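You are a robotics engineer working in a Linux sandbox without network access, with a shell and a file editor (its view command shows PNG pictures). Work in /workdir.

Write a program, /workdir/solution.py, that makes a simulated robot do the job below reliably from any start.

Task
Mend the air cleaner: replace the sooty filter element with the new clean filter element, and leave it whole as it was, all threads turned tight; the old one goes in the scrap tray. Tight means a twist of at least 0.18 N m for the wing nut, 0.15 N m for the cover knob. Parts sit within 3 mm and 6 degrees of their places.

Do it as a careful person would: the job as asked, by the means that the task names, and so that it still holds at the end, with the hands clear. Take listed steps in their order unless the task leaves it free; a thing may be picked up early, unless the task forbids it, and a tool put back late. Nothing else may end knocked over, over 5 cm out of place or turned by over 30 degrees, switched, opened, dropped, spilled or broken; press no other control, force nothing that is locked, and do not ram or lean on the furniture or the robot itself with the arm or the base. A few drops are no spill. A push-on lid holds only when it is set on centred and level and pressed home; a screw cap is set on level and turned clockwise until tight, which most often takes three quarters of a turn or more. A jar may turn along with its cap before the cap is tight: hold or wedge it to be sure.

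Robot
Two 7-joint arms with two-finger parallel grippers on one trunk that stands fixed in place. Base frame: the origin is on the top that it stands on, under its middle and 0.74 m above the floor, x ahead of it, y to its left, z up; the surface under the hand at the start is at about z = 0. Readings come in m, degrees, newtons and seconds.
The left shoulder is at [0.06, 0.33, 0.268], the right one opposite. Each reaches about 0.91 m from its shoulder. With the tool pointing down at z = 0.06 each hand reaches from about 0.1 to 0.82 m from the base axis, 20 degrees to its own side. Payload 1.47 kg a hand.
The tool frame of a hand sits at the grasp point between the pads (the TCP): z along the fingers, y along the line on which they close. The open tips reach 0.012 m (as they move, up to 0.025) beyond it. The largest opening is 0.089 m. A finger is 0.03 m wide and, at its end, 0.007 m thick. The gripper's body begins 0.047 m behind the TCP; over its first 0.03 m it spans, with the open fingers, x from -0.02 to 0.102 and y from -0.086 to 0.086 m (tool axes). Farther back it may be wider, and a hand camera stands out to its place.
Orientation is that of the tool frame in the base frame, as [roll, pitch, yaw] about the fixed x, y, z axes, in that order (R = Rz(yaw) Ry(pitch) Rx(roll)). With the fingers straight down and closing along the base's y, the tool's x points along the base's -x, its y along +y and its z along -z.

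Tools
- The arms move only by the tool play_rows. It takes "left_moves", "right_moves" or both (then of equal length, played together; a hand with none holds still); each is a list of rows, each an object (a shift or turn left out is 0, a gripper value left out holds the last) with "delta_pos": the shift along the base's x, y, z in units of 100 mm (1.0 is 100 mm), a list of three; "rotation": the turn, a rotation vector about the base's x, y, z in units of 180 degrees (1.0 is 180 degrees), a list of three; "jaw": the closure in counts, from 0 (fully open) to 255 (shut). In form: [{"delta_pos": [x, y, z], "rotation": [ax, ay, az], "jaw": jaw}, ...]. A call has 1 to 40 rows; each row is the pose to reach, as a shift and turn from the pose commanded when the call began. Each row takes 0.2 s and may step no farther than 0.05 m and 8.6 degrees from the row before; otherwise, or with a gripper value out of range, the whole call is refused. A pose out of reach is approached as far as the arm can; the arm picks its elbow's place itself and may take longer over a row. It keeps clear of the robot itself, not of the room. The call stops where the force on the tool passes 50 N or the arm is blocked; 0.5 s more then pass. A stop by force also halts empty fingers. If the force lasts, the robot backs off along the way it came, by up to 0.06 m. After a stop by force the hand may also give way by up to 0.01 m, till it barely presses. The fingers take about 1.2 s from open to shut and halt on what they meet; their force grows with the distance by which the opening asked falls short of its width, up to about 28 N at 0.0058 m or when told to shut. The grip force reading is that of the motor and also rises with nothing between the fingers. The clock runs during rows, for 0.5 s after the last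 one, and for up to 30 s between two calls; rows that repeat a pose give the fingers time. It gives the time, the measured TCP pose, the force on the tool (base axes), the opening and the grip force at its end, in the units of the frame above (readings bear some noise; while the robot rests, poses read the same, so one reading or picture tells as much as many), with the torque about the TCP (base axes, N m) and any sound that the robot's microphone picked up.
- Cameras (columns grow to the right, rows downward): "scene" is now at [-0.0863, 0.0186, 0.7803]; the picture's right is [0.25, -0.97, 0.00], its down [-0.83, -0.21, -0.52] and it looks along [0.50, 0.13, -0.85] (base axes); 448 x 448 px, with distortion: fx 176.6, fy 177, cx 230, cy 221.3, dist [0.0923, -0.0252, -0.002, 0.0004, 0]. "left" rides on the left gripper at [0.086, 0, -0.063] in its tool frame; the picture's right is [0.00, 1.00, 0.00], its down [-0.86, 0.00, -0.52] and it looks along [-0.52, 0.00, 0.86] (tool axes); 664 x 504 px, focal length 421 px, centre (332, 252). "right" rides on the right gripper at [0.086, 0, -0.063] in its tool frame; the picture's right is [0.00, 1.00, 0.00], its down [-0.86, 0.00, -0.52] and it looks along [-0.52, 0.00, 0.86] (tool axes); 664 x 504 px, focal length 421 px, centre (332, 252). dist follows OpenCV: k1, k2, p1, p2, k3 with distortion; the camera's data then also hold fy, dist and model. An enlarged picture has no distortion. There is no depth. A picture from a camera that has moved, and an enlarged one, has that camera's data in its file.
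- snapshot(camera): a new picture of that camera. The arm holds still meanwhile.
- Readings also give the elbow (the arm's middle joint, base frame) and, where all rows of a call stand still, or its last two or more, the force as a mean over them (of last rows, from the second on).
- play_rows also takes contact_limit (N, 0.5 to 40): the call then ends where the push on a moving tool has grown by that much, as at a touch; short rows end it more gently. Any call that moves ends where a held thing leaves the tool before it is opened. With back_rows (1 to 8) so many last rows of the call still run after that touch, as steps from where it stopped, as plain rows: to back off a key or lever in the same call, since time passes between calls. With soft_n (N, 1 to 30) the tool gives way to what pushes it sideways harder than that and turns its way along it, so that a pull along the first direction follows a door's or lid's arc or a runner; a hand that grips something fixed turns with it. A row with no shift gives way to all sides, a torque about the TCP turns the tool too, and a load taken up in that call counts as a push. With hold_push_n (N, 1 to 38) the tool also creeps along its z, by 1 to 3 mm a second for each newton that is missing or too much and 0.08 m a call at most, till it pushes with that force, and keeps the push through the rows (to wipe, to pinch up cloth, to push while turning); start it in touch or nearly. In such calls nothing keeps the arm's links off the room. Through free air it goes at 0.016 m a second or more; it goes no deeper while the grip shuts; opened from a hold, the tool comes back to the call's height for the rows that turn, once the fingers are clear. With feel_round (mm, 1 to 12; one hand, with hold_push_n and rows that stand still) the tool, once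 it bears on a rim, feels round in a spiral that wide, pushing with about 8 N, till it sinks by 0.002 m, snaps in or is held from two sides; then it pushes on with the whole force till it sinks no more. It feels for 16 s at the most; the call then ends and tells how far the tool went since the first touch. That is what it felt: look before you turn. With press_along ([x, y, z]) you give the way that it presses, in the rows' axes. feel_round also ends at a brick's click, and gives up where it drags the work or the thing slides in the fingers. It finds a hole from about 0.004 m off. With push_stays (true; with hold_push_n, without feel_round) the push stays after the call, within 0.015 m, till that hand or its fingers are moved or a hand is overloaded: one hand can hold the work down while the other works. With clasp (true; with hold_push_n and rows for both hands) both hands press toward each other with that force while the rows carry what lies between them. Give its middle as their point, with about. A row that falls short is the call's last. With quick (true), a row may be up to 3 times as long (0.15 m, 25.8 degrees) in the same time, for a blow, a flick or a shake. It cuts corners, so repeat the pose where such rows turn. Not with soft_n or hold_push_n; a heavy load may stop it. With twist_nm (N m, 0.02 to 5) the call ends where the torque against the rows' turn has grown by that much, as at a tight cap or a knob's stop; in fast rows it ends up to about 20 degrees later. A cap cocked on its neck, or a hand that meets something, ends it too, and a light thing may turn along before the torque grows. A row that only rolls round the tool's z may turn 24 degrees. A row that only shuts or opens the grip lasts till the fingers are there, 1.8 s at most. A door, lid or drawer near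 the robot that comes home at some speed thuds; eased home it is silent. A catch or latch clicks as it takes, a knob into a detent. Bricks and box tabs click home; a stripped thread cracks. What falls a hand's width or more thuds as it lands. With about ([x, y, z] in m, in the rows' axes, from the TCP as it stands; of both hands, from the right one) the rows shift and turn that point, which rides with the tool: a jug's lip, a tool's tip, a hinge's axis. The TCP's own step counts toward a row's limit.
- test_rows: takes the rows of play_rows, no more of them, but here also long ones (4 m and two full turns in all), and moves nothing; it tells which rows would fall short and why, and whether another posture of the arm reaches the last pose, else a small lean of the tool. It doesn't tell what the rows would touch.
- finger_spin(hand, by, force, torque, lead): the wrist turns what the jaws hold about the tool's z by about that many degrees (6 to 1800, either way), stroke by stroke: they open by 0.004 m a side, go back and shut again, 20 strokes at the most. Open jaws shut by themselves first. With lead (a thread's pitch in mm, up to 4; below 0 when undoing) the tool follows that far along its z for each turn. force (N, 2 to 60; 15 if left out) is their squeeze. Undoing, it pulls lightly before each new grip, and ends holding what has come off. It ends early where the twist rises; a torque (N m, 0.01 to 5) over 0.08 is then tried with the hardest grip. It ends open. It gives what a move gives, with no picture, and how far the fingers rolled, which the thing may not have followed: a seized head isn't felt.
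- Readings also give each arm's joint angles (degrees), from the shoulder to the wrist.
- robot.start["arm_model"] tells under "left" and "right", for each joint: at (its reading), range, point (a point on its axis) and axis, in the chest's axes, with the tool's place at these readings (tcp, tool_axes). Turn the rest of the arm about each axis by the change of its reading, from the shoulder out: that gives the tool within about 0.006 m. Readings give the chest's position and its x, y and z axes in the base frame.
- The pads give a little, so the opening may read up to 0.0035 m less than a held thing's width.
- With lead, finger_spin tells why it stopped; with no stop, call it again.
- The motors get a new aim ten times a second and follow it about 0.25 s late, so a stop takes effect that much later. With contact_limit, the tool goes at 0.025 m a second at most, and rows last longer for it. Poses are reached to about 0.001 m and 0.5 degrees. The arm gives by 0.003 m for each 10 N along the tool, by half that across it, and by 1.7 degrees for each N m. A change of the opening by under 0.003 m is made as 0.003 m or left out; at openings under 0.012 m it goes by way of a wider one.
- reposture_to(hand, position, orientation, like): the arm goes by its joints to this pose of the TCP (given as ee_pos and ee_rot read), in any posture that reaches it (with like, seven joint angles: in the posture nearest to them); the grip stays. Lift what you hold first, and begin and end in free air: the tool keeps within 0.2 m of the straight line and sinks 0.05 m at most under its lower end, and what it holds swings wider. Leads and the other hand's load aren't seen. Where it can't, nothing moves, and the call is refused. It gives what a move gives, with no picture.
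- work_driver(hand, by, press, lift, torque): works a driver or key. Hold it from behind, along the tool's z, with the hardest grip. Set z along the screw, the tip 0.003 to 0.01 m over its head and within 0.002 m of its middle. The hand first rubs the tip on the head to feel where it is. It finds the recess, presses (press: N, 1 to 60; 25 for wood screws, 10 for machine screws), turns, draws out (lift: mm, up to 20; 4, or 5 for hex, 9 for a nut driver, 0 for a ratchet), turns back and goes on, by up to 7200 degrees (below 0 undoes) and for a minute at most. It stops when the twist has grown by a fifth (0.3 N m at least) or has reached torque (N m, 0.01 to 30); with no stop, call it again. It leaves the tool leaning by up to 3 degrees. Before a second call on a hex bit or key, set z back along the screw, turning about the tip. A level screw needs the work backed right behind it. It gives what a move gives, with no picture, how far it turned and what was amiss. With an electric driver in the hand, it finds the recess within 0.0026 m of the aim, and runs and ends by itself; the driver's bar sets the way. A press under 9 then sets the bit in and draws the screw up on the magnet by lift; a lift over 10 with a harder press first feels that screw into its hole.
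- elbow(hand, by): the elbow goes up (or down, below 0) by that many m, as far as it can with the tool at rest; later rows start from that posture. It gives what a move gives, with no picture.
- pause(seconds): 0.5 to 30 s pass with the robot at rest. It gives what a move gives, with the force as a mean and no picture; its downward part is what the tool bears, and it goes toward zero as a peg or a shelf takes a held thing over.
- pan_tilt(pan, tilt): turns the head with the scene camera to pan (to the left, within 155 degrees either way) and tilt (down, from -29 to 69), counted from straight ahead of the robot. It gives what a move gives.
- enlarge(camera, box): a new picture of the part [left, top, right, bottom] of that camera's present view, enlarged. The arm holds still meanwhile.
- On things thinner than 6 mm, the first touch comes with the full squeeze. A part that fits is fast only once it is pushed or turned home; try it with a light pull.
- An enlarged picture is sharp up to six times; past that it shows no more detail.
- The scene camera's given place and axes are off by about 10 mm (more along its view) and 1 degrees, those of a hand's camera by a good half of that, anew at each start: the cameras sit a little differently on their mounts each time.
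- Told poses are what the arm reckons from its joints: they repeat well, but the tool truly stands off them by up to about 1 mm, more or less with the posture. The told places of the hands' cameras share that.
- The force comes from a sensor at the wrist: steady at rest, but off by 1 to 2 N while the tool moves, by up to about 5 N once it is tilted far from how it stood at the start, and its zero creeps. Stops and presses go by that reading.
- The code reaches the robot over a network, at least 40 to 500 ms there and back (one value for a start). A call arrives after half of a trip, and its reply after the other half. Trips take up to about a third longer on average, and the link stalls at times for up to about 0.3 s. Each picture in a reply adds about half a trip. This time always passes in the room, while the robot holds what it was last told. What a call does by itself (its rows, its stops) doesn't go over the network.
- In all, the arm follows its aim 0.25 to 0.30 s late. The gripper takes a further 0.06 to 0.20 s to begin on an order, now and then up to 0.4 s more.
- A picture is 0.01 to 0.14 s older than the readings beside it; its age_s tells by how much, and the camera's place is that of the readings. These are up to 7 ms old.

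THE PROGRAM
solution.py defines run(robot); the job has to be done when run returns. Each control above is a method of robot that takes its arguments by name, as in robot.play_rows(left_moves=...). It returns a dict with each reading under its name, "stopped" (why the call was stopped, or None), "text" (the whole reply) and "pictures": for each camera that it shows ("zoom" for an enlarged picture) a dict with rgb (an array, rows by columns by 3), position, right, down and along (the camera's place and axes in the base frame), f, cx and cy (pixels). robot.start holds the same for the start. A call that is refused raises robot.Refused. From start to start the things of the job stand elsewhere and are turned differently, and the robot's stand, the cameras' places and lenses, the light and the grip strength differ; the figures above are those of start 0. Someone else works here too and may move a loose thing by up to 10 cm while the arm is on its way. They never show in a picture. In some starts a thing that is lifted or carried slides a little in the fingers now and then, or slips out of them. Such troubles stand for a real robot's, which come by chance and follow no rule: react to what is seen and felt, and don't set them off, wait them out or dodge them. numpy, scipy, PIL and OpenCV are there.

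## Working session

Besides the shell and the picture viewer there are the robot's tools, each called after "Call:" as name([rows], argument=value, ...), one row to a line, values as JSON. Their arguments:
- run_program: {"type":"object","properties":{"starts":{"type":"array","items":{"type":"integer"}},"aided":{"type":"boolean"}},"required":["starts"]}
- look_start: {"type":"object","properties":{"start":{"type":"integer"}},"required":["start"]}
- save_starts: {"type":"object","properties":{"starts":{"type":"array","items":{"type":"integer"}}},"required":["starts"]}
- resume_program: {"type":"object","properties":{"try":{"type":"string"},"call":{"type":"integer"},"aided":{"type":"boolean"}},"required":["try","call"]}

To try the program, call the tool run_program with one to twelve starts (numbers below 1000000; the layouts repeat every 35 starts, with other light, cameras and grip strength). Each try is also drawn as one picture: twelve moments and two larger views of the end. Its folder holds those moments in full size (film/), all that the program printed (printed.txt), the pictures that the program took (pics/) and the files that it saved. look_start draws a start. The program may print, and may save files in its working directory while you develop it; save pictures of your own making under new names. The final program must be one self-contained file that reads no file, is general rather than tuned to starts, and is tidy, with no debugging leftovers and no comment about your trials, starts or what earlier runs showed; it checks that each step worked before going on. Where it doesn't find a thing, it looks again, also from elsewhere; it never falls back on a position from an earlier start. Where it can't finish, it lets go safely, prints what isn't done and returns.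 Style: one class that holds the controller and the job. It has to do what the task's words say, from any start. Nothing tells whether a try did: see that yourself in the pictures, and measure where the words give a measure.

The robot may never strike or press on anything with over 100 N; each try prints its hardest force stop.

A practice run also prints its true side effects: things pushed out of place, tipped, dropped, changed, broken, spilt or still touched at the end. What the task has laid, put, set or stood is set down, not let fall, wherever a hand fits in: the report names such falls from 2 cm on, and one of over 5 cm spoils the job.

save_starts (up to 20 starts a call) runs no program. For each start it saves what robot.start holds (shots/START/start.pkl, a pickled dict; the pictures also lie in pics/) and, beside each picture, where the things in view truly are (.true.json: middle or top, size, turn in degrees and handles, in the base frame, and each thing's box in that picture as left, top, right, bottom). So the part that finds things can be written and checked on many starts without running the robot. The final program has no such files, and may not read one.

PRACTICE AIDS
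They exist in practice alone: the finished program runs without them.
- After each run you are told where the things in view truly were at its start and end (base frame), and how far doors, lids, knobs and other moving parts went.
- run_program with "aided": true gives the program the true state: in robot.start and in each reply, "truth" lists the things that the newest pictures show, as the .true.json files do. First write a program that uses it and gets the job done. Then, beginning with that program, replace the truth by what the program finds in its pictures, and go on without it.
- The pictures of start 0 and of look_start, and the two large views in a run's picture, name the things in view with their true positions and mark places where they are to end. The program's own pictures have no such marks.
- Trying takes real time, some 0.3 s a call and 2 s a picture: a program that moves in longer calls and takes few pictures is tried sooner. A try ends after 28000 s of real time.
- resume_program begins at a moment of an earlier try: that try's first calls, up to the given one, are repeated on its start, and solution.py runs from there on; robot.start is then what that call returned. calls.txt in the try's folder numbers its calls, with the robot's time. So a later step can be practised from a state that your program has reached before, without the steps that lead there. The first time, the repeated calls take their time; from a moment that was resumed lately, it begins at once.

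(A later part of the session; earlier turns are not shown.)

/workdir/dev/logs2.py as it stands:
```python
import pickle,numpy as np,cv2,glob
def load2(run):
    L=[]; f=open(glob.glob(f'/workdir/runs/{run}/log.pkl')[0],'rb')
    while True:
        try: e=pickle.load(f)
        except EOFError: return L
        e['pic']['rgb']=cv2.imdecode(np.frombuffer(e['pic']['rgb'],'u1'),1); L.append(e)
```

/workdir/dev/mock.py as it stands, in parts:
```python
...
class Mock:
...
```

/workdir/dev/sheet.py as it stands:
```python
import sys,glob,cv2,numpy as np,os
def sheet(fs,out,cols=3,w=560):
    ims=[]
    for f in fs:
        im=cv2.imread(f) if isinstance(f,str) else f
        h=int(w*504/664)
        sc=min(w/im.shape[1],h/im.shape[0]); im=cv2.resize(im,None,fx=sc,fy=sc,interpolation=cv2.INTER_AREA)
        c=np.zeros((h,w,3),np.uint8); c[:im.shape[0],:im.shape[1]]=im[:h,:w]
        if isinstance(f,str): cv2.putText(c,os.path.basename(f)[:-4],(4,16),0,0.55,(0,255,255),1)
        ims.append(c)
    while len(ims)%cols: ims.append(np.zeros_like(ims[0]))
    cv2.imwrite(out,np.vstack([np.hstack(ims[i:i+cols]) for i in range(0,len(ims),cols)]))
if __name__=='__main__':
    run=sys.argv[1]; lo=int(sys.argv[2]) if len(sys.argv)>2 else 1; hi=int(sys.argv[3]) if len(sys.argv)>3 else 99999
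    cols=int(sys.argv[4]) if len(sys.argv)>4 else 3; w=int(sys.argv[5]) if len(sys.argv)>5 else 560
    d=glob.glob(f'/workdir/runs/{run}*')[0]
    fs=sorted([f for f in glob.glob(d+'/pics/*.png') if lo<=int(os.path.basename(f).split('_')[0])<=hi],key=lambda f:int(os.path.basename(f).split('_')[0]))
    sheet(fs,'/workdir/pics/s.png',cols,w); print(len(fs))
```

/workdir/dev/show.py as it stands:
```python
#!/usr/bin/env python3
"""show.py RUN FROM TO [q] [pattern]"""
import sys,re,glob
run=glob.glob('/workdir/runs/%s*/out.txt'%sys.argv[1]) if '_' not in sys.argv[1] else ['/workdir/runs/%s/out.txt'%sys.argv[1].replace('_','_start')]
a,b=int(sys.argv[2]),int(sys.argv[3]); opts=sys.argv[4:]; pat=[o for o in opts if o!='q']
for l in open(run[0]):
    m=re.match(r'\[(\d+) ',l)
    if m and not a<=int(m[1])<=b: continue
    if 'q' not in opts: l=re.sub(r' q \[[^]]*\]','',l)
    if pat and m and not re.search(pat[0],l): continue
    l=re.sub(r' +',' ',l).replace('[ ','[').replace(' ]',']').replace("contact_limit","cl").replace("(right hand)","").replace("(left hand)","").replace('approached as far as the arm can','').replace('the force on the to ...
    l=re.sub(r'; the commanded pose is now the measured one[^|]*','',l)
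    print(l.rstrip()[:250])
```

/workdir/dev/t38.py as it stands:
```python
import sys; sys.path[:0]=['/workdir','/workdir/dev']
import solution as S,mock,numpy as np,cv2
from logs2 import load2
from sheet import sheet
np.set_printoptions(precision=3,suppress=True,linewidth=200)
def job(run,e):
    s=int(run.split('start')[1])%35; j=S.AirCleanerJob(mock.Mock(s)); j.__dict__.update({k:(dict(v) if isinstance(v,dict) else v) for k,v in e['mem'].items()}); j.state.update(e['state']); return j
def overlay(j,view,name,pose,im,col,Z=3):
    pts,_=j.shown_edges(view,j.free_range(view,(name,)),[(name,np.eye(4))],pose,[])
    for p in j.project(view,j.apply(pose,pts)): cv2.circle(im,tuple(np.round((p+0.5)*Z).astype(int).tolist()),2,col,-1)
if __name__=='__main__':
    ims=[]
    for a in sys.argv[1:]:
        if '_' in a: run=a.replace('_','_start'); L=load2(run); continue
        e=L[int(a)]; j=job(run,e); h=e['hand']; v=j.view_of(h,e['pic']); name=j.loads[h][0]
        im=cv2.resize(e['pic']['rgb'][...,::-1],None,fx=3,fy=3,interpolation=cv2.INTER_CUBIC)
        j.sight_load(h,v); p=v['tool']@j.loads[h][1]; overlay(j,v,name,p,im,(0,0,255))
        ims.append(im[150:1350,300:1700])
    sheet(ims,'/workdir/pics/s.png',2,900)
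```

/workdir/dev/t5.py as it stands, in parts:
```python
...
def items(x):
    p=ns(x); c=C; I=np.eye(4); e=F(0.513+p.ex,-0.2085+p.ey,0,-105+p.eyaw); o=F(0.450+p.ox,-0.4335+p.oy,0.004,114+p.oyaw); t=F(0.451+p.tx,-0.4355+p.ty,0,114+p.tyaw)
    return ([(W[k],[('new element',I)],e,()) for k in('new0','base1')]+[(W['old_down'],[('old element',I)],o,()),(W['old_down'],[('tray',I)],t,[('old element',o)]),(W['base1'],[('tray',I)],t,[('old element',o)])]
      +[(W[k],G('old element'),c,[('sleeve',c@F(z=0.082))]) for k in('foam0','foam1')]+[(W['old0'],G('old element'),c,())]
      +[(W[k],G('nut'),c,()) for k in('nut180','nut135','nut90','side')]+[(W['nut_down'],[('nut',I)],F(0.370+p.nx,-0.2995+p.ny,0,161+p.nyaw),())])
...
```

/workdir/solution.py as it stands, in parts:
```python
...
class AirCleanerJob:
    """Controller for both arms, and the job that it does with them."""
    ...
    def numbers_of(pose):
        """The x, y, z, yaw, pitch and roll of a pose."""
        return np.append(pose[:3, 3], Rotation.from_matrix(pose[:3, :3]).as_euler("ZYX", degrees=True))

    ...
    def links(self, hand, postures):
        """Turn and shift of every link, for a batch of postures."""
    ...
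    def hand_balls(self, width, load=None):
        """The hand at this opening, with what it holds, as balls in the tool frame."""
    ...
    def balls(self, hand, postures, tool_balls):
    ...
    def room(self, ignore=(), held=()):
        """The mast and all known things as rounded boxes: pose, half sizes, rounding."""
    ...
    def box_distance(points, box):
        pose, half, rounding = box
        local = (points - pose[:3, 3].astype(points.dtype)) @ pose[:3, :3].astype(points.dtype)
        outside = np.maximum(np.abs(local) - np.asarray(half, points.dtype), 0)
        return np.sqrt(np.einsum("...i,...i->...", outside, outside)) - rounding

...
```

```bash
cd /workdir; cat /tmp/nut.txt /tmp/knob.txt | cut -c1-110; python3 dev/fits.py 035 "nut|knob|cover" | cut -c1-170
```

```text
9 033_start0 39 grip    1 [ 0.5  0.2 -0.5] dyaw 0.9 tilt 0/0 merit 0.65 8.1s
23 033_start11 43 grip    0 [1.5 0.5 0.5] dyaw 1.5 tilt 0/0 merit 0.60 7.3s
24 033_start11 44 grip    0 [1.9 0.4 0.3] dyaw 1.0 tilt 0/0 merit 0.62 6.0s
52 033_start4 59 grip   -1 [0.8 0.7 0.7] dyaw 1.1 tilt 1/1 merit 0.70 12.0s
65 033_start6 49 grip   -1 [0.2 0.1 0.5] dyaw -0.5 tilt 1/0 merit 0.74 8.0s
78 034_start1 63 grip    0 [0.2 0.  0.6] dyaw -0.2 tilt 1/0 merit 0.68 5.0s
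99 034_start12 131 grip    2 [-0.6 -0.2 -0.6] dyaw 1.6 tilt 0/1 merit 0.64 6.5s
121 034_start18 61 grip   -1 [0.8 0.2 0.8] dyaw 0.2 tilt 0/1 merit 0.67 8.0s
133 034_start2 59 grip   -0 [-2.8 -0.7 -2.6] dyaw 0.4 tilt 0/0 merit 0.56 6.0s
134 034_start2 60 grip    0 [-4.8  0.2 -4.9] dyaw -0.0 tilt 1/2 merit 0.62 5.3s
136 034_start2 64 grip   -3 [ 1.1  0.4 -0. ] dyaw -1.5 tilt 0/1 merit 0.67 7.8s
149 034_start22 57 grip   -0 [ 0.3  0.5 -0.4] dyaw -1.3 tilt 1/0 merit 0.71 6.2s
163 034_start25 62 grip    1 [ 0.1  0.6 -0.1] dyaw 1.4 tilt 0/1 merit 0.68 7.3s
188 034_start33 52 grip   -0 [ 0.6 -0.2  0.1] dyaw -1.6 tilt 0/0 merit 0.69 5.6s
205 034_start8 58 grip   -1 [1.9 0.8 0.9] dyaw 0.1 tilt 0/0 merit 0.74 8.6s
206 034_start8 59 grip   -1 [1.6 0.2 0.7] dyaw 0.4 tilt 0/1 merit 0.72 8.8s
208 034_start8 67 grip   -0 [ 0.4 -0.1  0.2] dyaw -1.4 tilt 1/0 merit 0.65 7.4s
220 034_start9 60 grip    1 [ 0.7 -0.   0.4] dyaw -1.1 tilt 1/0 merit 0.65 9.3s
232 035_start106 43 grip   -1 [1.4 0.1 0.1] dyaw 0.6 tilt 1/0 merit 0.59 15.2s
245 035_start110 43 grip    0 [ 0.7  0.  -1.3] dyaw 1.1 tilt 0/0 merit 0.71 7.7s
260 035_start115 40 grip    1 [ 1.5 -0.  -0.1] dyaw -0.2 tilt 1/1 merit 0.65 9.1s
261 035_start115 41 grip   -0 [ 1.4 -0.  -0.5] dyaw -0.6 tilt 1/1 merit 0.65 8.6s
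280 035_start118 63 grip   -2 [ 0.6  0.5 -1.6] dyaw -1.7 tilt 1/1 merit 0.70 7.2s
294 035_start119 44 grip   -1 [ 0.8  0.  -1.1] dyaw -1.9 tilt 0/1 merit 0.69 6.6s
316 035_start120 79 grip    0 [ 1.1 -0.1  0.3] dyaw 1.5 tilt 1/1 merit 0.60 8.6s
341 035_start123 69 grip    2 [ 1.3 -0.  -1. ] dyaw 1.5 tilt 1/1 merit 0.72 8.6s
353 035_start126 47 grip    3 [ 0.5  0.4 -1.5] dyaw -0.3 tilt 0/1 merit 0.58 8.8s
366 035_start128 46 grip   -1 [ 0.8  0.1 -0.5] dyaw 0.8 tilt 1/0 merit 0.67 5.9s
392 035_start130 83 grip   -1 [ 0.8 -0.  -0.3] dyaw 0.6 tilt 0/0 merit 0.69 4.6s
405 035_start139 42 grip   -0 [ 1.7 -0.3  0.4] dyaw 0.6 tilt 0/0 merit 0.60 7.6s
nut 30 mean [0.56, 0.14, -0.35, 0.1, 0.66, 7.72] sd [1.33, 0.32, 1.17, 1.07, 0.05, 2.06] max [4.8, 0.8, 4.9, 1
11 033_start0 45 grip   -0 [-0.9  0.3 -1. ] dyaw -0.5 tilt 1/1 merit 0.65 1.0s
26 033_start11 50 grip   -0 [ 0.2 -0.1 -0.7] dyaw 0.8 tilt 0/0 merit 0.74 0.7s
55 033_start4 66 grip    0 [-0.4  0.2 -0.3] dyaw -0.0 tilt 0/0 merit 0.76 0.9s
67 033_start6 55 grip   60 [-0.6 -0.4 -0.6] dyaw -0.1 tilt 1/0 merit 0.74 0.7s
81 034_start1 78 grip   60 [ 0.2  0.3 -6.5] dyaw 0.4 tilt 4/180 merit 0.59 0.6s
83 034_start1 85 grip   -1 [ 1.4  0.5 -5.6] dyaw 0.2 tilt 4/180 merit 0.53 0.5s
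101 034_start12 137 grip   -0 [-1.1 -0.3 -0.1] dyaw 0.3 tilt 1/0 merit 0.73 0.6s
139 034_start2 71 grip   60 [ 0.1 -0.4 -0.6] dyaw 0.7 tilt 1/0 merit 0.64 0.7s
151 034_start22 63 grip  -60 [ 0.2 -0.3 -6.6] dyaw -0.2 tilt 3/180 merit 0.48 0.7s
190 034_start33 87 grip    0 [-0.7 -0.3 -1.1] dyaw -1.0 tilt 0/0 merit 0.69 0.6s
210 034_start8 77 grip   60 [-0.7  0.6 -0.6] dyaw 0.1 tilt 0/0 merit 0.72 0.7s
234 035_start106 49 grip   61 [-0.3 -0.6 -1.4] dyaw -1.6 tilt 0/0 merit 0.71 0.9s
247 035_start110 49 grip  -60 [ 0.  -0.3 -2.3] dyaw -0.4 tilt 0/0 merit 0.80 0.5s
263 035_start115 47 grip  -60 [-0.2 -0.6 -1.6] dyaw 0.1 tilt 0/0 merit 0.77 0.6s
284 035_start118 76 grip  -60 [-0.   0.2 -2.2] dyaw -0.8 tilt 1/0 merit 0.74 0.5s
296 035_start119 50 grip   60 [-0.3 -0.4 -2. ] dyaw -0.2 tilt 1/0 merit 0.73 0.4s
318 035_start120 85 grip   -0 [ 0.4 -0.2 -0.2] dyaw 0.6 tilt 0/1 merit 0.74 0.7s
343 035_start123 75 grip  -61 [ 0.2 -0.2 -1.5] dyaw 1.5 tilt 1/0 merit 0.64 0.6s
355 035_start126 53 grip   61 [-0.6  0.1 -2.6] dyaw -1.7 tilt 0/1 merit 0.73 0.6s
368 035_start128 52 grip   -0 [-0.1  0.  -1.1] dyaw -0.2 tilt 0/0 merit 0.76 0.7s
394 035_start130 89 grip   60 [-0.1  0.4 -1.4] dyaw -0.7 tilt 1/0 merit 0.71 0.8s
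407 035_start139 48 grip    0 [-0.2 -0.2 -1.3] dyaw 0.3 tilt 0/0 merit 0.75 0.7s
knob 22 mean [-0.17, -0.07, -1.87, -0.11, 0.7, 0.67] sd [0.52, 0.34, 1.87, 0.75, 0.08, 0.13] max [1.4, 0.6, 6.
106 l nut True  part [ 1.1 -2.2] cl [-0.3 -2.3] miss [-1.4 -0.1] drift [0.3 0.1] z 0.1714 yaw -0 [ 0.  -0.6  0.6] 0.59 169 1.5s
106 l cover True  part [ 0.5 -2.2] cl [-0.7 -2.3] miss [-1.2 -0.1] drift [ 0.1 -0.3] z 0.1704 yaw -1 [-0.1  0.  -0.2] 0.81 170 10.9s
106 l knob True  part [-1.6 -2.6] cl [-1.  -2.2] miss [0.6 0.4] drift [-0.6 -0.4] z 0.1992 yaw -31 [-0.4 -0.6  0. ] 0.73 166 1.6s
110 l nut True  part [ 1.3 -0.8] cl [ 1.1 -0.1] miss [-0.2  0.7] drift [-0.3 -0.8] z 0.1719 yaw -74 [ 0.  -0.2  0.6] 0.71 167 2.9s
110 l cover True  part [ 1.3 -1. ] cl [1.5 0.1] miss [0.2 1.1] drift [-0.4 -0.9] z 0.1703 yaw -90 [-0.1  0.6  1. ] 0.82 167 6.2s
110 l knob True  part [0.8 0.2] cl [1.  0.4] miss [0.2 0.2] drift [-0.5  0.2] z 0.1999 yaw -60 [-0.4  0.2  0.6] 0.78 162 1.0s
115 r nut False part [-0.9  0.2] cl [0.6 0.1] miss [ 1.5 -0.1] drift [-0.8  0. ] z 0.2006 yaw 180 [-2.5 -0.5 -0.8] 0.65 163 tilt 1 
115 r nut True  part [-1.   0.1] cl [0.7 0. ] miss [ 1.7 -0.1] drift [-0.3 -0.2] z 0.1737 yaw 179 [-0.7 -0.9  0. ] 0.63 167 tilt 1 
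115 r cover True  part [-0.1  0.6] cl [0.7 0.2] miss [ 0.8 -0.4] drift [-0.3  0.5] z 0.1699 yaw -180 [-1.3 -1.2  0.2] 0.78 167 8.9s
115 r knob True  part [ 0.6 -0.5] cl [ 0.2 -0.2] miss [-0.4  0.3] drift [-0.2 -0.9] z 0.1989 yaw 75 [-0.7 -1.4  0.2] 0.76 163 0.7s
118 l nut True  part [1.5 0.4] cl [ 1.5 -0.3] miss [-0.  -0.7] drift [0.7 1.2] z 0.1714 yaw 45 [ 0.3 -0.1  0.3] 0.68 165 tilt 1 
118 cover False --
118 cover False --
118 l cover True  part [-1.5  0.1] cl [-0.3  1.2] miss [1.2 1.1] drift [-1.  -0.3] z 0.1701 yaw -135 [ 0.1 -0.3  0.7] 0.81 167 3.1s
118 l knob True  part [ 1.3 -0.2] cl [ 1.5 -0.3] miss [ 0.2 -0.1] drift [ 0.  -0.2] z 0.1992 yaw 45 [0.1 0.2 0.4] 0.74 164 0.6s
119 r nut True  part [-0.2  0. ] cl [ 0.5 -0.2] miss [ 0.7 -0.2] drift [-0.2  0.2] z 0.1711 yaw 165 [-1.3  0.9  1.1] 0.70 134 tilt 1 
119 r cover True  part [0.1 0.5] cl [ 0.6 -0.2] miss [ 0.5 -0.7] drift [0.4 0.1] z 0.1703 yaw 180 [-1.   0.8  1.3] 0.75 133 2.8s
119 r knob True  part [ 0.9 -0.6] cl [ 0.4 -0.5] miss [-0.5  0.1] drift [-0.4  0. ] z 0.1991 yaw 119 [-1.2  1.2  1.1] 0.73 131 0.5s
120 r nut True  part [-1.3 -0.6] cl [-0.6  0. ] miss [0.7 0.6] drift [-0.6  0.3] z 0.1719 yaw -136 [ 0.1 -0.4  0.6] 0.65 172 tilt 1 
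120 r cover True  part [-1.9 -0.5] cl [-0.2  0.2] miss [1.7 0.7] drift [-0.2  0.4] z 0.1701 yaw -135 [-0.4 -0.6  0.5] 0.73 174 4.7s
120 r knob True  part [-0.9  0.6] cl [-0.5  0.4] miss [ 0.4 -0.2] drift [-1.4  0. ] z 0.1994 yaw 180 [-0.2 -0.6  1.1] 0.74 167 tilt 1 
123 r nut True  part [-1.  -0.1] cl [ 0.  -0.8] miss [ 1.  -0.7] drift [-0.5  0.1] z 0.1707 yaw 151 [-1.   0.1  0.1] 0.72 172 tilt 1 
123 r cover True  part [-1.6  0.2] cl [ 0.3 -1.1] miss [ 1.9 -1.3] drift [0.2 0.9] z 0.1699 yaw 135 [-1.9  0.7 -0.1] 0.79 173 2.2s
123 r knob True  part [ 0.4 -0.9] cl [ 0.6 -1.1] miss [ 0.2 -0.2] drift [-0.4  0.9] z 0.1991 yaw -179 [-1.6 -0.3  0.3] 0.67 168 0.6s
126 r nut True  part [0.9 2.1] cl [1.6 2. ] miss [ 0.7 -0.1] drift [-0.3  0.3] z 0.1721 yaw 134 [0.  0.4 0.4] 0.60 171 tilt 1 
126 r cover True  part [-0.5 -3.5] cl [-0.3 -2.6] miss [0.2 0.9] drift [ 0.  -0.1] z 0.1703 yaw -47 [0.  0.1 0.6] 0.80 174 3.5s
126 r knob True  part [0.8 1.7] cl [0.3 1.9] miss [-0.5  0.2] drift [-0.4 -0.4] z 0.2001 yaw 164 [-0.1  0.5  0.6] 0.70 167 tilt 1 
128 r nut True  part [-1.1 -0.5] cl [-0.4 -0.3] miss [0.7 0.2] drift [-0.4 -0.1] z 0.1713 yaw -165 [-1.3  0.9 -0.1] 0.67 172 4.2s
128 r cover True  part [-0.3 -0.1] cl [-0.  -0.4] miss [ 0.3 -0.3] drift [-0.7  0.2] z 0.1705 yaw 135 [-1.4  0.1 -0.4] 0.79 173 4.4s
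128 r knob True  part [-0.4  0.1] cl [-0.5  0.1] miss [-0.1  0. ] drift [ 0.4 -0.1] z 0.1991 yaw -150 [-0.7  0.4  0.2] 0.76 168 1.3s
130 r nut True  part [-0.4  1.7] cl [0.2 1.1] miss [ 0.6 -0.6] drift [-0.6  0.3] z 0.1724 yaw 135 [-0.9  0.4  0.7] 0.69 172 0.8s
130 r cover True  part [2.  1.4] cl [0.6 0.5] miss [-1.4 -0.9] drift [0.4 0. ] z 0.1699 yaw 44 [-0.3  0.2  0.7] 0.73 174 3.2s
130 r knob True  part [-0.3  0.5] cl [-0.4  0.8] miss [-0.1  0.3] drift [-0.2  0.3] z 0.1996 yaw 180 [-0.6  0.8  1. ] 0.71 167 0.5s
139 l nut True  part [ 1.5 -0.3] cl [0.4 1.2] miss [-1.1  1.5] drift [ 0.8 -0.5] z 0.1744 yaw -45 [ 0.8 -0.1  0.8] 0.61 121 14.7s
139 l cover True  part [0.2 0.4] cl [-0.5  0.3] miss [-0.7 -0.1] drift [ 0.  -0.5] z 0.1708 yaw 45 [0.4 0.4 0.6] 0.72 119 8.6s
139 l knob True  part [-0.4  0.4] cl [-0.3  0.6] miss [0.1 0.2] drift [-0.7 -0.2] z 0.1987 yaw 30 [ 0.3 -0.3  1.1] 0.74 118 0.7s
```

```bash
cd /workdir; python3 dev/show.py 035_118 384 412 | cut -c1-200; python3 dev/show.py 035_118 618 660 | cut -c1-200; grep leant runs/035_start118/out.txt | cut -c1-400
```

```text
[385 780 1426] look 40 left [0.1405 0.5895 0.1292 90.1 0.1 -0.3]
[385 780 1427] measure sleeve shift [-0.3 -0. -0.9 -0.1 0. 0.] merit 0.96 err [1.3 1.3 -0.9 -0.9] 0.6s
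[385 780 1427] LINE UP left sleeve (array([0.14 , 0.59 , 0.049, 90.14 , 0. , 0.]), 'span 0.0560 price 0.0 after 0')
[386 782 1428] play l 1 [0.14 0.5907 0.129 90.1] w 0.0752 0.1 F [0.3 0.2 -0.2] Tz 0.01
[387 783 1428] play l 1 [0.1398 0.5902 0.0948 90.2] w 0.0752 0.0 F [0.5 -0.2 0.1] Tz 0.01
[388 786 1430] play l 9 {'cl': 6} [0.1399 0.5909 0.0491 90.1] w 0.0752 0.0 F [0.6 -0.1 0.1] Tz 0.01
[389 788 1432] play l 1 [0.1398 0.591 0.0496 90.1] w 0.0508 2.3 F [0.5 -0.2 1.] Tz 0.01
[390 790 1435] play l 8 [0.1399 0.5907 0.1294 90.1] w 0.0508 2.2 F [0.3 -0.1 -0.1] Tz 0.01
[390 790 1435] TAKE left sleeve True
[391 795 1449] play l 7 [0.14 0.5902 0.3937 90.1] w 0.0508 1.9 F [0.4 -0.1 0.] Tz 0.01
[392 798 1454] repo l 0 [0.0485 0.1315 0.394 -90.4] w 0.0508 1.3 F [0.4 0.1 0.1] Tz 0.0
[393 798 1455] test every row is in reach
[394 800 1457] play l 4 [0.0493 0.1314 0.2607 -90.3] w 0.0508 1.6 F [0.2 0.2 0.2] Tz 0.01
[394 800 1457] approach left 2 -> 0 21.8s
[396 801 1459] look 41 left [0.0493 0.1314 0.2611 -90.2 -0.2 0.]
[396 801 1463] measure sleeve shift [-0.3 -1.3 -6.8 0. -0.4 -0.] merit 0.91 err [-1. -1.6 0.3 -0.2] tilt 1 3.2s
[396 801 1463] FIT sleeve False
[397 801 1481] test every row is in reach
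[398 809 1483] play l 1 [0.0493 0.1318 0.2656 -90.2] w 0.0508 1.0 F [0.2 -0.1 0.] Tz 0.0
[399 811 1485] play l 6 [0.2111 0.1607 0.2661 -45.1] w 0.0511 1.7 F [0.4 0.1 0.1] Tz 0.0
[399 811 1485] approach left 48 -> 9 12.4s
[401 812 1488] look 42 left [0.2106 0.1605 0.266 -45.2 0.6 -0.]
[401 812 1499] measure sleeve shift [-0.1 0. -0.1 -0. 0.1 -0.] merit 0.91 err [0.4 -1.9 -0.9 -0.2] 11.4s
[401 812 1500] SET DOWN sleeve tilt 0 [0.211 0.161 0.056 -45.006 0.289 -0.]
[402 817 1505] play l 1 [0.2116 0.1609 0.2659 -44.7] w 0.0511 1.9 F [0.3 -0.1 0.2] Tz 0.0
[403 819 1507] play l 5 [0.2115 0.1616 0.0909 -44.8] w 0.0508 1.8 F [0.2 -0.4 0.1] Tz 0.0
[404 821 1510] play l 8 {'cl': 4} [0.2113 0.1611 0.0617 -44.8] w 0.0511 1.8 F [0.7 -0.2 0.5] Tz 0.01
[405 823 1513] play l 6 {'cl': 3} [0.2119 0.1604 0.0538 -44.8] w 0.0508 2.1 F [0.2 0. -0.2] Tz 0.01 stopped in row 6 : the held thing left the tool
[406 824 1514] play l 1 [0.2119 0.1604 0.0538 -44.8] w 0.072 0.1 F [0.2 -0.1 0.1] Tz 0.01
[407 826 1515] play l 5 [0.2115 0.1604 0.1145 -44.8] w 0.072 0.0 F [0.3 0. 0.3] Tz 0.0
[408 827 1516] play l 1 [0.2122 0.1605 0.1358 -44.7] w 0.0716 0.1 F [0.4 -0.3 0.] Tz 0.0
[408 827 1516] SET DOWN -> True
[410 828 1518] look 43 left [0.2121 0.1602 0.1358 -44.8 0.2 -0.2]
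[410 828 1519] measure sleeve shift [-0. -0.5 -0.7 0.4 0. 0.] merit 0.95 err [-0.6 -0.7 -0.7 -0.6] 0.8s
[410 828 1519] FIT sleeve False
[411 828 1520] test every row is in reach
[412 831 1522] play l 2 [0.2104 0.1607 0.1357 -44.8] w 0.072 0.1 F [0.7 -0.3 0.2] Tz 0.01
DONE
[618 1259 2177] play l 5 [-0.1599 0.4886 0.1728 144.9] w 0.05 0.1 F [0.4 -0.4 0.4] Tz 0.01
[618 1259 2177] approach left 8 -> 3 15.7s
[619 1260 2178] play l 1 [-0.1595 0.4889 0.1716 144.9] w 0.0749 0.1 F [0.4 -0.2 0.3] Tz 0.01
[621 1262 2180] look 65 left [-0.1595 0.4889 0.1716 144.9 0. -0.1]
[621 1262 2180] measure cover shift [0.2 -0.1 -1.6 -0.1 0. 0.] merit 0.84 err [0.6 0.7 -1.6 -1.] 0.5s
[621 1262 2180] LINE UP left cover (array([-0.159, 0.489, 0.092, 145.034, 0. , 0.]), 'span 0.0530 price 0.0 after 0')
[622 1264 2182] play l 1 [-0.1596 0.4891 0.1728 144.9] w 0.0749 0.0 F [0.5 -0.2 0.1] Tz 0.0
[623 1264 2183] play l 1 [-0.1586 0.489 0.1373 145.4] w 0.0749 0.0 F [0.6 -0.4 0.] Tz 0.01
[624 1267 2185] play l 10 {'cl': 6} [-0.1597 0.4892 0.0925 145.3] w 0.0749 0.0 F [0.1 -0.8 0.3] Tz 0.0
[625 1269 2188] play l 1 [-0.1598 0.4892 0.0928 145.3] w 0.0533 22.8 F [0. -0.5 0.5] Tz 0.01
[626 1272 2190] play l 8 [-0.1595 0.4888 0.1729 145.3] w 0.0533 22.6 F [0.2 -0.4 -0.5] Tz 0.01
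[626 1272 2190] TAKE left cover True
[627 1277 2201] play l 7 [-0.1587 0.4893 0.4374 145.3] w 0.0533 21.9 F [0.3 -0.6 -0.5] Tz 0.01
[628 1281 2208] repo l 0 [0.0502 0.1293 0.4372 -135.4] w 0.0527 21.2 F [0.4 -0.5 -0.4] Tz 0.0
[629 1281 2209] test every row is in reach
[630 1283 2211] play l 4 [0.0506 0.1296 0.3035 -135.3] w 0.0527 21.2 F [0.3 -0.6 -0.4] Tz 0.0
[630 1283 2211] approach left 2 -> 0 21.0s
[632 1284 2214] look 66 left [0.0507 0.1295 0.3043 -135.3 0.2 0.1]
[632 1284 2216] measure cover shift [0.5 -1.5 -6.6 0.5 -0. 0.] merit 0.75 err [-1.6 0.2 -1.3 -0.8] 2.2s
[632 1284 2216] FIT cover False
[633 1304 2255] play l 4 [0.0505 0.13 0.4435 -135.2] w 0.0527 20.9 F [0.4 -0.3 -0.2] Tz 0.0
[634 1305 2256] play l 2 [0.0506 0.1299 0.4431 -135.3] w 0.0527 21.5 F [0.4 -0.2 -0.7] Tz 0.0
[635 1308 2261] repo l 0 [-0.1616 0.4895 0.4433 89.6] w 0.0527 21.0 F [0.4 -0.4 -0.4] Tz 0.0 the left upper arm leant on something, up to 24 N
[636 1310 2263] play l 2 [-0.1206 0.5302 0.4432 89.5] w 0.0527 21.3 F [0.1 -0.4 -0.5] Tz 0.01
[637 1312 2266] play l 4 [-0.1213 0.5293 0.3087 89.5] w 0.0527 21.2 F [0.3 -0.6 -0.9] Tz 0.01
[637 1312 2266] approach left 48 -> 13 38.0s
[639 1313 2269] look 67 left [-0.1213 0.5293 0.309 89.5 0.2 0.1]
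[639 1313 2271] measure cover shift [-6.2 -0.6 10.9 -0. -11.7 0.] merit 0.15 err [1.8 -16.5 28.4 -12.4] tilt 31 2.3s
[639 1313 2281] measure cover shift [8.9 -0.9 -1.4 16.9 -4.3 0.] merit 0.16 err [0.7 -8.2 14.3 4.] tilt 31 9.6s
[639 1313 2281] SET DOWN cover tilt 0 [-0.122 0.529 0.099 89.475 0.046 -0.]
[640 1326 2293] play l 1 [-0.1217 0.5303 0.3088 89.5] w 0.0527 21.4 F [0.4 -0.5 -0.8] Tz 0.01
[641 1328 2296] play l 5 [-0.1213 0.5287 0.1331 89.4] w 0.0527 21.5 F [0.4 -0.5 -0.5] Tz 0.01
[642 1331 2300] play l 8 {'cl': 4} [-0.1219 0.5304 0.1062 89.4] w 0.0527 21.0 F [0.4 -0.2 0.4] Tz 0.01 stopped in row 8 : TOUCH; the commanded pose now lies on the row's line, as far along as the tool
[643 1332 2301] play l 1 [-0.1219 0.5303 0.1062 89.4] w 0.0691 0.0 F [0.2 -0.4 0.3] Tz 0.01
[644 1334 2302] play l 5 [-0.1219 0.5296 0.1669 89.4] w 0.0691 0.1 F [0.3 -0.3 0.] Tz 0.0
[645 1335 2303] play l 1 [-0.1216 0.5296 0.1783 89.4] w 0.0691 0.1 F [0.2 -0.3 0.1] Tz 0.0
[645 1335 2303] SET DOWN -> True
[647 1336 2306] look 68 left [-0.1217 0.5297 0.1787 89.4 0. 0.1]
[647 1336 2306] measure cover shift [-18.4 18.8 0.2 -15.4 0. 0.] merit 0.11 err [-6.7 -7.8 0.2 -30.4] 0.3s
[647 1336 2306] FIND cover
[648 1338 2308] play l 3 [-0.1219 0.5296 0.2596 89.4] w 0.0691 0.2 F [0.3 -0.2 -0.1] Tz 0.0
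[649 1339 2309] play l 2 [-0.1204 0.5601 0.2601 90.] w 0.0691 0.1 F [0.6 -0.4 0.] Tz 0.0
[649 1339 2309] approach left 48 -> 12 3.1s
[651 1340 2311] look 69 left [-0.1203 0.5599 0.2598 90. -0.1 0.1]
[651 1340 2312] search cover 1 [-0.1145 0.5627 0. 162.] 0.61 err [-1.5 -1.3 0. 12.] 0.1s
[652 1342 2313] play l 2 [-0.1145 0.5937 0.2599 90.] w 0.0691 0.0 F [0.2 0. 0.] Tz 0.01
[653 1344 2314] play l 3 [-0.1147 0.593 0.1742 90.] w 0.0691 0.2 F [0.1 -0.3 0.3] Tz 0.0
[653 1344 2314] approach left 48 -> 12 2.6s
[655 1345 2316] look 70 left [-0.1144 0.5926 0.1743 90. 0.1 0.1]
[656 1350 2321] play l 16 [-0.1403 0.548 0.1736 -149.6] w 0.0691 0.1 F [0.4 -0.4 0.1] Tz 0.01
[656 1350 2321] approach left 48 -> 28 4.8s
[658 1351 2323] look 71 left [-0.1405 0.5481 0.1738 -149.8 0. 0.]
[658 1351 2324] measure cover shift [-2.6 -2. -1.9 -12.1 0. 0.] merit 0.60 err [1.5 -0.1 -1.9 -0.1] 0.7s
[658 1351 2325] measure cover shift [2.8 -6.5 4.8 9.6 0. 0.] merit 0.16 err [-6.2 -6.6 84.2 2.4] 0.6s
[658 1351 2326] measure cover shift [0.5 -0.2 -1.9 -0.5 0. 0.] merit 0.59 err [1.5 -0.1 -1.9 -0.1] 0.4s
[658 1351 2327] measure cover shift [-3.1 -8. -4.2 -11.6 0. 0.5] merit 0.16 err [4.2 8.7 84.8 -2.4] 0.3s
[658 1351 2328] measure cover shift [-0.1 -2.3 0.6 10.9 0. -0.5] merit 0.18 err [-4.5 -5.9 35.9 -0.2] 0.3s
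[658 1351 2329] measure cover shift [-3.2 -1.2 -0.1 -13.6 0. -0.] merit 0.15 err [6. 6. 35.6 -5.9] 0.4s
[658 1351 2334] measure cover shift [-0.4 -0.3 -1.7 -1.6 -0.2 -0.9] merit 0.60 err [1.6 -0.1 -1.9 -0.1] 1.4s
[658 1351 2336] measure cover shift [-2.7 -1.2 4.6 12.1 -9.3 0.2] merit 0.21 err [-7.7 1.9 61.1 -28.] 1.4s
[658 1351 2337] measure cover shift [-1.7 2.2 3.1 -0. -6.7 -0.7] merit 0.20 err [1.9 -1.4 60.3 -13.4] 0.8s
[658 1351 2338] measure cover shift [1.5 -0.1 1.9 -6.2 8.9 0.5] merit 0.20 err [-6.4 8.7 68.3 22.5] 1.0s
[658 1351 2340] measure cover shift [2.4 -0.3 3.6 10.2 -9.4 -0.] merit 0.20 err [5.1 6.4 63.1 1.7] 0.8s
[658 1351 2341] measure cover shift [-0.1 -0. -0.1 -0. 0.1 -0.] merit 0.59 err [1.6 -0.2 -2. -0.1] 0.6s
[658 1351 2342] measure cover shift [-0.1 -0. -0.1 -0. 0.1 -0.] merit 0.59 err [1.6 -0.2 -2. -0.1] 0.8s
[658 1351 2342] MADE OUT cover [-0.1115 0.5639 0.0445] yaw 150 tilt 0 merit 0.60 TRUE [-0.113, 0.564, 0.045] yaw -30.0 tilt 0
[658 1351 2342] FOUND cover [-0.111 0.564 0. 149.903 0. 0.]
[658 1351 2342] FIT cover False
[659 1351 2355] test every row is in reach
[660 1367 2356] play l 2 [-0.1407 0.5477 0.2344 -149.8] w 0.0691 0.0 F [0.3 0. 0.2] Tz 0.0
DONE
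[635 1308 2261]    repo l 0  [-0.1616  0.4895  0.4433 89.6   ] w 0.0527 21.0 F [ 0.4 -0.4 -0.4] Tz 0.0 q [-82 -46 -30 110 -23 110 -23] the left upper arm leant on something, up to 24 N
```

```bash
cd /workdir; python3 dev/show.py 035_118 627 636 q | cut -c1-200; grep "search leaflet" runs/035_start118/out.txt; cat > dev/t40.py <<'EOF'
import sys,re; sys.path[:0]=['/workdir','/workdir/dev']
import solution as S,numpy as np
from t38 import job
from logs2 import load2
run=sys.argv[1].replace('_','_start'); n=int(sys.argv[2]); L=load2(run); e=[e for e in L if e['n']<n][-1]; j=job(run,e)
Q={}
for l in open(f'/workdir/runs/{run}/out.txt'):
    m=re.match(r'\[(\d+) .*? (?:play|repo) ([lr]) .* q \[([^]]*)\]',l)
    if m and int(m[1])<=n: Q.setdefault(m[2],[]).append(np.radians(np.array(m[3].split(),float))); h=m[2]
hand='left' if h=='l' else 'right'; a,b=Q[h][-2:]
print({k:j.numbers_of(p)[:4].round(3) for k,p in j.things.items()})
sw=np.linspace(a,b,21); C,R,link=j.balls(hand,sw,j.hand_balls(0.05,j.loads[hand])); room=j.room()
for k in range(21):
    d=np.array([j.box_distance(C[k],bx)-R for bx in room]); d[:,link<2]=9
    up=d.copy(); up[:,link>3]=9
    i=np.unravel_index(d.argmin(),d.shape); u=np.unravel_index(up.argmin(),d.shape)
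    t,s=j.links(hand,sw[k:k+1]); tcp=t[0,7]@j.arms[hand]['tcp']+s[0,7]
    print(np.degrees(sw[k]).round(),tcp.round(3),'min %.3f box %d link %d'%(d[i],i[0],link[i[1]]),'upper %.3f box %d'%(up[u],u[0]),C[k,u[1]].round(3))
print([(i,b[0][:3,3].round(2).tolist()) for i,b in enumerate(room)])
EOF
python3 dev/t40.py 035_118 635
```

```text
[627 1277 2201] play l 7 [-0.1587 0.4893 0.4374 145.3] w 0.0533 21.9 F [0.3 -0.6 -0.5] Tz 0.01 q [-132 -35 -7 113 -4 102 7]
[628 1281 2208] repo l 0 [0.0502 0.1293 0.4372 -135.4] w 0.0527 21.2 F [0.4 -0.5 -0.4] Tz 0.0 q [42 -54 20 118 17 113 -74]
[629 1281 2209] test every row is in reach
[630 1283 2211] play l 4 [0.0506 0.1296 0.3035 -135.3] w 0.0527 21.2 F [0.3 -0.6 -0.4] Tz 0.0 q [46 -66 25 145 22 98 -76]
[630 1283 2211] approach left 2 -> 0 21.0s
[632 1284 2214] look 66 left [0.0507 0.1295 0.3043 -135.3 0.2 0.1]
[632 1284 2216] measure cover shift [0.5 -1.5 -6.6 0.5 -0. 0.] merit 0.75 err [-1.6 0.2 -1.3 -0.8] 2.2s
[632 1284 2216] FIT cover False
[633 1304 2255] play l 4 [0.0505 0.13 0.4435 -135.2] w 0.0527 20.9 F [0.4 -0.3 -0.2] Tz 0.0 q [42 -53 19 117 17 114 -74]
[634 1305 2256] play l 2 [0.0506 0.1299 0.4431 -135.3] w 0.0527 21.5 F [0.4 -0.2 -0.7] Tz 0.0 q [42 -53 19 117 17 114 -74]
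[635 1308 2261] repo l 0 [-0.1616 0.4895 0.4433 89.6] w 0.0527 21.0 F [0.4 -0.4 -0.4] Tz 0.0 q [-82 -46 -30 110 -23 110 -23] the left upper arm leant on something, up to 24 N
[636 1310 2263] play l 2 [-0.1206 0.5302 0.4432 89.5] w 0.0527 21.3 F [0.1 -0.4 -0.5] Tz 0.01 q [-80 -42 -26 111 -19 108 -17]
DONE
[6 11 18] search leaflet 4 [   0.444   -0.032    0.    -100.   ] 0.34  1.0s
[25 49 72] search leaflet 10 [-0.26   0.152  0.    88.   ] 0.34  4.5s
[39 84 152] search leaflet 14 [-0.252  0.144  0.    92.   ] 0.50  2.5s
{'cleaner': array([ 0.05 ,  0.129,  0.   , 89.641]), 'leaflet': array([-0.252,  0.144,  0.   , 92.   ]), 'tray': array([ 0.005, -0.157,  0.   , 98.006]), 'next bench': array([-0.55 ,  0.135,  0.   , 90.   ]), 'knob': array([  0.14 ,  -0.131,   0.   , -89.01 ]), 'old element': array([ 0.018, -0.135,  0.004, 97.822])}
[ 42. -53.  19. 117.  17. 114. -74.] [0.052 0.131 0.442] min 0.078 box 2 link 7 upper 0.095 box 19 [0.009 0.268 0.265]
[ 36. -53.  17. 117.  15. 114. -71.] [0.091 0.14  0.448] min 0.091 box 19 link 2 upper 0.091 box 19 [0.016 0.263 0.265]
[ 30. -52.  14. 116.  13. 114. -69.] [0.127 0.156 0.454] min 0.089 box 19 link 2 upper 0.089 box 19 [0.024 0.259 0.265]
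[ 23. -52.  12. 116.  11. 113. -66.] [0.159 0.178 0.459] min 0.087 box 19 link 2 upper 0.087 box 19 [0.032 0.255 0.265]
[ 17. -52.   9. 116.   9. 113. -64.] [0.186 0.206 0.463] min 0.086 box 19 link 2 upper 0.086 box 19 [0.04  0.253 0.265]
[ 11. -51.   7. 115.   7. 113. -61.] [0.208 0.238 0.467] min 0.085 box 19 link 2 upper 0.085 box 19 [0.049 0.251 0.265]
[  5. -51.   4. 115.   5. 113. -59.] [0.223 0.274 0.47 ] min 0.084 box 19 link 2 upper 0.084 box 19 [0.057 0.25  0.265]
[ -1. -51.   2. 115.   3. 113. -56.] [0.231 0.312 0.473] min 0.085 box 19 link 2 upper 0.085 box 19 [0.066 0.25  0.265]
[ -8. -50.  -1. 114.   1. 112. -54.] [0.232 0.352 0.474] min 0.085 box 19 link 2 upper 0.085 box 19 [0.074 0.252 0.265]
[-14. -50.  -3. 114.  -1. 112. -51.] [0.226 0.391 0.475] min 0.086 box 19 link 2 upper 0.086 box 19 [0.083 0.254 0.265]
[-20. -50.  -5. 114.  -3. 112. -48.] [0.212 0.428 0.476] min 0.088 box 19 link 2 upper 0.088 box 19 [0.091 0.256 0.265]
[-26. -49.  -8. 113.  -5. 112. -46.] [0.191 0.462 0.475] min 0.091 box 19 link 2 upper 0.091 box 19 [0.099 0.26  0.265]
[-32. -49. -10. 113.  -7. 112. -43.] [0.164 0.493 0.474] min 0.095 box 19 link 2 upper 0.095 box 19 [0.106 0.265 0.265]
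[-39. -48. -13. 112.  -9. 111. -41.] [0.131 0.518 0.472] min 0.099 box 19 link 2 upper 0.099 box 19 [0.113 0.27  0.265]
[-45. -48. -15. 112. -11. 111. -38.] [0.094 0.537 0.47 ] min 0.104 box 19 link 2 upper 0.104 box 19 [0.119 0.276 0.265]
[-51. -48. -18. 112. -13. 111. -36.] [0.053 0.549 0.467] min 0.110 box 19 link 2 upper 0.110 box 19 [0.125 0.283 0.265]
[-57. -47. -20. 111. -15. 111. -33.] [0.009 0.554 0.464] min 0.116 box 19 link 2 upper 0.116 box 19 [0.129 0.29  0.265]
[-63. -47. -23. 111. -17. 111. -31.] [-0.035  0.55   0.459] min 0.114 box 2 link 3 upper 0.114 box 2 [-0.039  0.177  0.503]
[-70. -47. -25. 111. -19. 110. -28.] [-0.08   0.538  0.455] min 0.099 box 2 link 4 upper 0.113 box 2 [-0.024  0.169  0.504]
[-76. -46. -28. 110. -21. 110. -26.] [-0.122  0.518  0.45 ] min 0.086 box 2 link 4 upper 0.115 box 2 [-0.008  0.162  0.504]
[-82. -46. -30. 110. -23. 110. -23.] [-0.161  0.491  0.444] min 0.077 box 2 link 4 upper 0.120 box 2 [0.009 0.157 0.504]
[(0, [0.0, 0.0, 0.03]), (1, [-0.03, 0.0, 0.09]), (2, [-0.09, 0.0, 0.4]), (3, [-0.15, 0.0, 0.81]), (4, [0.05, 0.13, 0.0]), (5, [0.05, 0.13, 0.04]), (6, [0.05, 0.13, 0.12]), (7, [-0.23, 0.14, 0.13]), (8, [-0.25, 0.14, 0.0]), (9, [-0.27, 0.14, 0.07]), (10, [-0.01, -0.08, 0.01]), (11, [0.02, -0.24, 0.01]), (12, [-0.05, -0.17, 0.01]), (13, [0.06, -0.15, 0.01]), (14, [-0.55, 0.13, 0.14]), (15, [0.14, -0.13, 0.01]), (16, [0.02, -0.13, 0.03]), (17, [0.05, 0.13, 0.1]), (18, [0.05, 0.13, 0.1]), (19, [0.05, 0.13, 0.13]), (20, [0.05, 0.13, 0.15])]
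```

```bash
cd /workdir; cat > dev/t41.py <<'EOF'
import sys,re,glob,pickle; sys.path[:0]=['/workdir','/workdir/dev']
import solution as S,numpy as np,mock
j=S.AirCleanerJob(mock.Mock(0)); R=[]
for f in sorted(glob.glob('/workdir/runs/%s_start*/out.txt'%(sys.argv[1] if sys.argv[1:] else '03[345]'))):
    Q={}; tl=0
    for l in open(f):
        m=re.match(r'\[(\d+) (\d+) (\d+)\] +(play|repo) ([lr]) .* q \[([^]]*)\]',l)
        if not m: 
            m2=re.match(r'\[(\d+) (\d+) (\d+)\]',l)
            continue
        h='left' if m[5]=='l' else 'right'; q=np.radians(np.array(m[6].split(),float))
        if m[4]=='repo' and h in Q:
            sw=np.linspace(Q[h],q,25); t,s=j.links(h,sw); p=t[:,7]@j.arms[h]['tcp']+s[:,7]
            u=p[-1]-p[0]; k=np.clip((p-p[0])@u/(u@u+1e-9),0,1); dev=np.linalg.norm(p-p[0]-k[:,None]*u,axis=1).max(); sink=min(p[0,2],p[-1,2])-p[:,2].min()
            tilt=np.degrees(np.arccos(np.clip(-(t[:,7]@j.arms[h]['tool'])[:,2,2],-1,1))).max()
            R.append((dev,sink,tilt,np.degrees(np.abs(q-Q[h]).max()),'leant' in l or 'stopped' in l,f.split('/')[-2],m[1],l.split(']')[-1].strip()[:90]))
        Q[h]=q
print(len(R),'dev>0.2',sum(r[0]>0.2 for r in R),'sink>0.05',sum(r[1]>0.05 for r in R))
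print(np.histogram([r[0] for r in R],[0,.05,.1,.15,.18,.2,.22,.25,.3,.4,1]))
print(np.histogram([r[2] for r in R],[0,5,10,20,30,45,60,90,180]))
for r in R:
    if r[4] or r[0]>0.2 or r[1]>0.05: print('dev %.3f sink %.3f tilt %.0f swing %.0f'%r[:4],*r[4:])
EOF
python3 dev/t41.py | head -70; grep -c REFUSED runs/035*/out.txt | tr '\n' ' '; cat runs/035_start118/calls.txt | sed -n '626,637p' | cut -c1-200
```

```text
824 dev>0.2 182 sink>0.05 278
(array([195, 170, 134, 108,  35,  44,  68,  40,  19,  11]), array([0.  , 0.05, 0.1 , 0.15, 0.18, 0.2 , 0.22, 0.25, 0.3 , 0.4 , 1.  ]))
(array([411,  39, 185, 140,  34,   9,   6,   0]), array([  0,   5,  10,  20,  30,  45,  60,  90, 180]))
dev 0.074 sink 0.071 tilt 20 swing 74 False 033_start0 7 
dev 0.219 sink 0.061 tilt 15 swing 141 False 033_start0 19 
dev 0.225 sink 0.065 tilt 14 swing 159 False 033_start0 26 
dev 0.098 sink 0.088 tilt 18 swing 117 False 033_start0 27 
dev 0.237 sink 0.051 tilt 21 swing 190 False 033_start0 507 
dev 0.084 sink 0.065 tilt 19 swing 74 False 033_start11 7 
dev 0.214 sink 0.062 tilt 15 swing 140 False 033_start11 19 
dev 0.225 sink 0.063 tilt 14 swing 159 False 033_start11 26 
dev 0.102 sink 0.092 tilt 19 swing 117 False 033_start11 27 
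dev 0.228 sink 0.037 tilt 27 swing 239 False 033_start11 543 
dev 0.088 sink 0.072 tilt 15 swing 87 False 033_start15 7 
dev 0.194 sink 0.060 tilt 11 swing 185 False 033_start15 10 
dev 0.220 sink 0.061 tilt 15 swing 146 False 033_start15 19 
dev 0.227 sink 0.065 tilt 13 swing 162 False 033_start15 26 
dev 0.176 sink 0.084 tilt 21 swing 153 False 033_start15 27 
dev 0.103 sink 0.092 tilt 22 swing 120 False 033_start15 33 
dev 0.176 sink 0.082 tilt 20 swing 152 False 033_start15 34 
dev 0.103 sink 0.092 tilt 22 swing 119 False 033_start15 40 
dev 0.094 sink 0.088 tilt 18 swing 107 False 033_start15 41 
dev 0.139 sink 0.125 tilt 28 swing 119 False 033_start15 310 
dev 0.161 sink 0.058 tilt 17 swing 99 False 033_start15 429 
dev 0.248 sink 0.031 tilt 34 swing 245 False 033_start15 472 
dev 0.146 sink 0.081 tilt 26 swing 207 False 033_start34 7 
dev 0.156 sink 0.056 tilt 15 swing 174 False 033_start34 10 
dev 0.221 sink 0.062 tilt 15 swing 141 False 033_start34 19 
dev 0.228 sink 0.067 tilt 14 swing 160 False 033_start34 26 
dev 0.100 sink 0.090 tilt 18 swing 117 False 033_start34 27 
dev 0.237 sink 0.020 tilt 9 swing 160 False 033_start34 287 
dev 0.102 sink 0.058 tilt 22 swing 97 False 033_start4 7 
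dev 0.217 sink 0.065 tilt 15 swing 143 False 033_start4 19 
dev 0.226 sink 0.064 tilt 14 swing 159 False 033_start4 26 
dev 0.179 sink 0.086 tilt 21 swing 153 False 033_start4 27 
dev 0.102 sink 0.090 tilt 21 swing 119 False 033_start4 33 
dev 0.174 sink 0.085 tilt 20 swing 151 False 033_start4 34 
dev 0.105 sink 0.091 tilt 21 swing 120 False 033_start4 40 
dev 0.096 sink 0.089 tilt 17 swing 107 False 033_start4 41 
dev 0.229 sink 0.016 tilt 8 swing 207 False 033_start4 341 
dev 0.099 sink 0.088 tilt 18 swing 117 False 033_start4 342 
dev 0.097 sink 0.086 tilt 18 swing 117 False 033_start4 386 
dev 0.240 sink 0.051 tilt 28 swing 196 False 033_start4 650 
dev 0.150 sink 0.092 tilt 26 swing 178 False 033_start6 7 
dev 0.142 sink 0.054 tilt 10 swing 170 False 033_start6 10 
dev 0.219 sink 0.068 tilt 16 swing 144 False 033_start6 19 
dev 0.225 sink 0.065 tilt 14 swing 163 False 033_start6 26 
dev 0.181 sink 0.089 tilt 21 swing 154 False 033_start6 27 
dev 0.102 sink 0.089 tilt 21 swing 120 False 033_start6 33 
dev 0.177 sink 0.085 tilt 20 swing 153 False 033_start6 34 
dev 0.104 sink 0.090 tilt 22 swing 119 False 033_start6 40 
dev 0.097 sink 0.088 tilt 18 swing 118 False 033_start6 41 
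dev 0.219 sink 0.000 tilt 0 swing 208 False 033_start6 345 
dev 0.231 sink 0.035 tilt 36 swing 219 False 033_start6 580 
dev 0.088 sink 0.074 tilt 22 swing 77 False 034_start1 7 
dev 0.230 sink 0.066 tilt 14 swing 162 False 034_start1 21 
dev 0.222 sink 0.065 tilt 15 swing 152 False 034_start1 28 
dev 0.099 sink 0.085 tilt 19 swing 108 False 034_start1 29 
dev 0.239 sink 0.077 tilt 15 swing 205 False 034_start1 136 
dev 0.220 sink 0.065 tilt 15 swing 149 False 034_start1 143 
dev 0.099 sink 0.075 tilt 20 swing 116 False 034_start1 144 
dev 0.267 sink 0.000 tilt 55 swing 164 False 034_start1 348 
dev 0.206 sink 0.057 tilt 10 swing 197 False 034_start12 10 
dev 0.217 sink 0.061 tilt 15 swing 143 False 034_start12 19 
dev 0.228 sink 0.068 tilt 13 swing 164 False 034_start12 26 
dev 0.178 sink 0.084 tilt 21 swing 154 False 034_start12 27 
dev 0.105 sink 0.090 tilt 22 swing 120 False 034_start12 33 
dev 0.178 sink 0.085 tilt 20 swing 153 False 034_start12 34 
dev 0.105 sink 0.091 tilt 21 swing 120 False 034_start12 40 
dev 0.098 sink 0.080 tilt 19 swing 114 False 034_start12 41 
runs/035_start106/out.txt:0 runs/035_start110/out.txt:0 runs/035_start114/out.txt:1 runs/035_start115/out.txt:0 runs/035_start118/out.txt:0 runs/035_start119/out.txt:0 runs/035_start120/out.txt:4 runs/035_start123/out.txt:4 runs/035_start126/out.txt:0 runs/035_start128/out.txt:0 runs/035_start130/out.txt:4 runs/035_start139/out.txt:0 626 1271.6 s play_rows
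627 1276.7 s play_rows
628 1281.1 s reposture_to
629 1281.3 s test_rows
630 1282.8 s play_rows
631 1284.0 s pause
632 1284.2 s snapshot
633 1304.0 s play_rows
634 1305.1 s play_rows
635 1308.5 s reposture_to
636 1310.3 s play_rows
637 1311.8 s play_rowsTraceback (most recent call last):
  File "/workdir/dev/t41.py", line 22, in <module>
    if r[4] or r[0]>0.2 or r[1]>0.05: print('dev %.3f sink %.3f tilt %.0f swing %.0f'%r[:4],*r[4:])
                                      ~~~~~^^^^^^^^^^^^^^^^^^^^^^^^^^^^^^^^^^^^^^^^^^^^^^^^^^^^^^^^
BrokenPipeError: [Errno 32] Broken pipe
```

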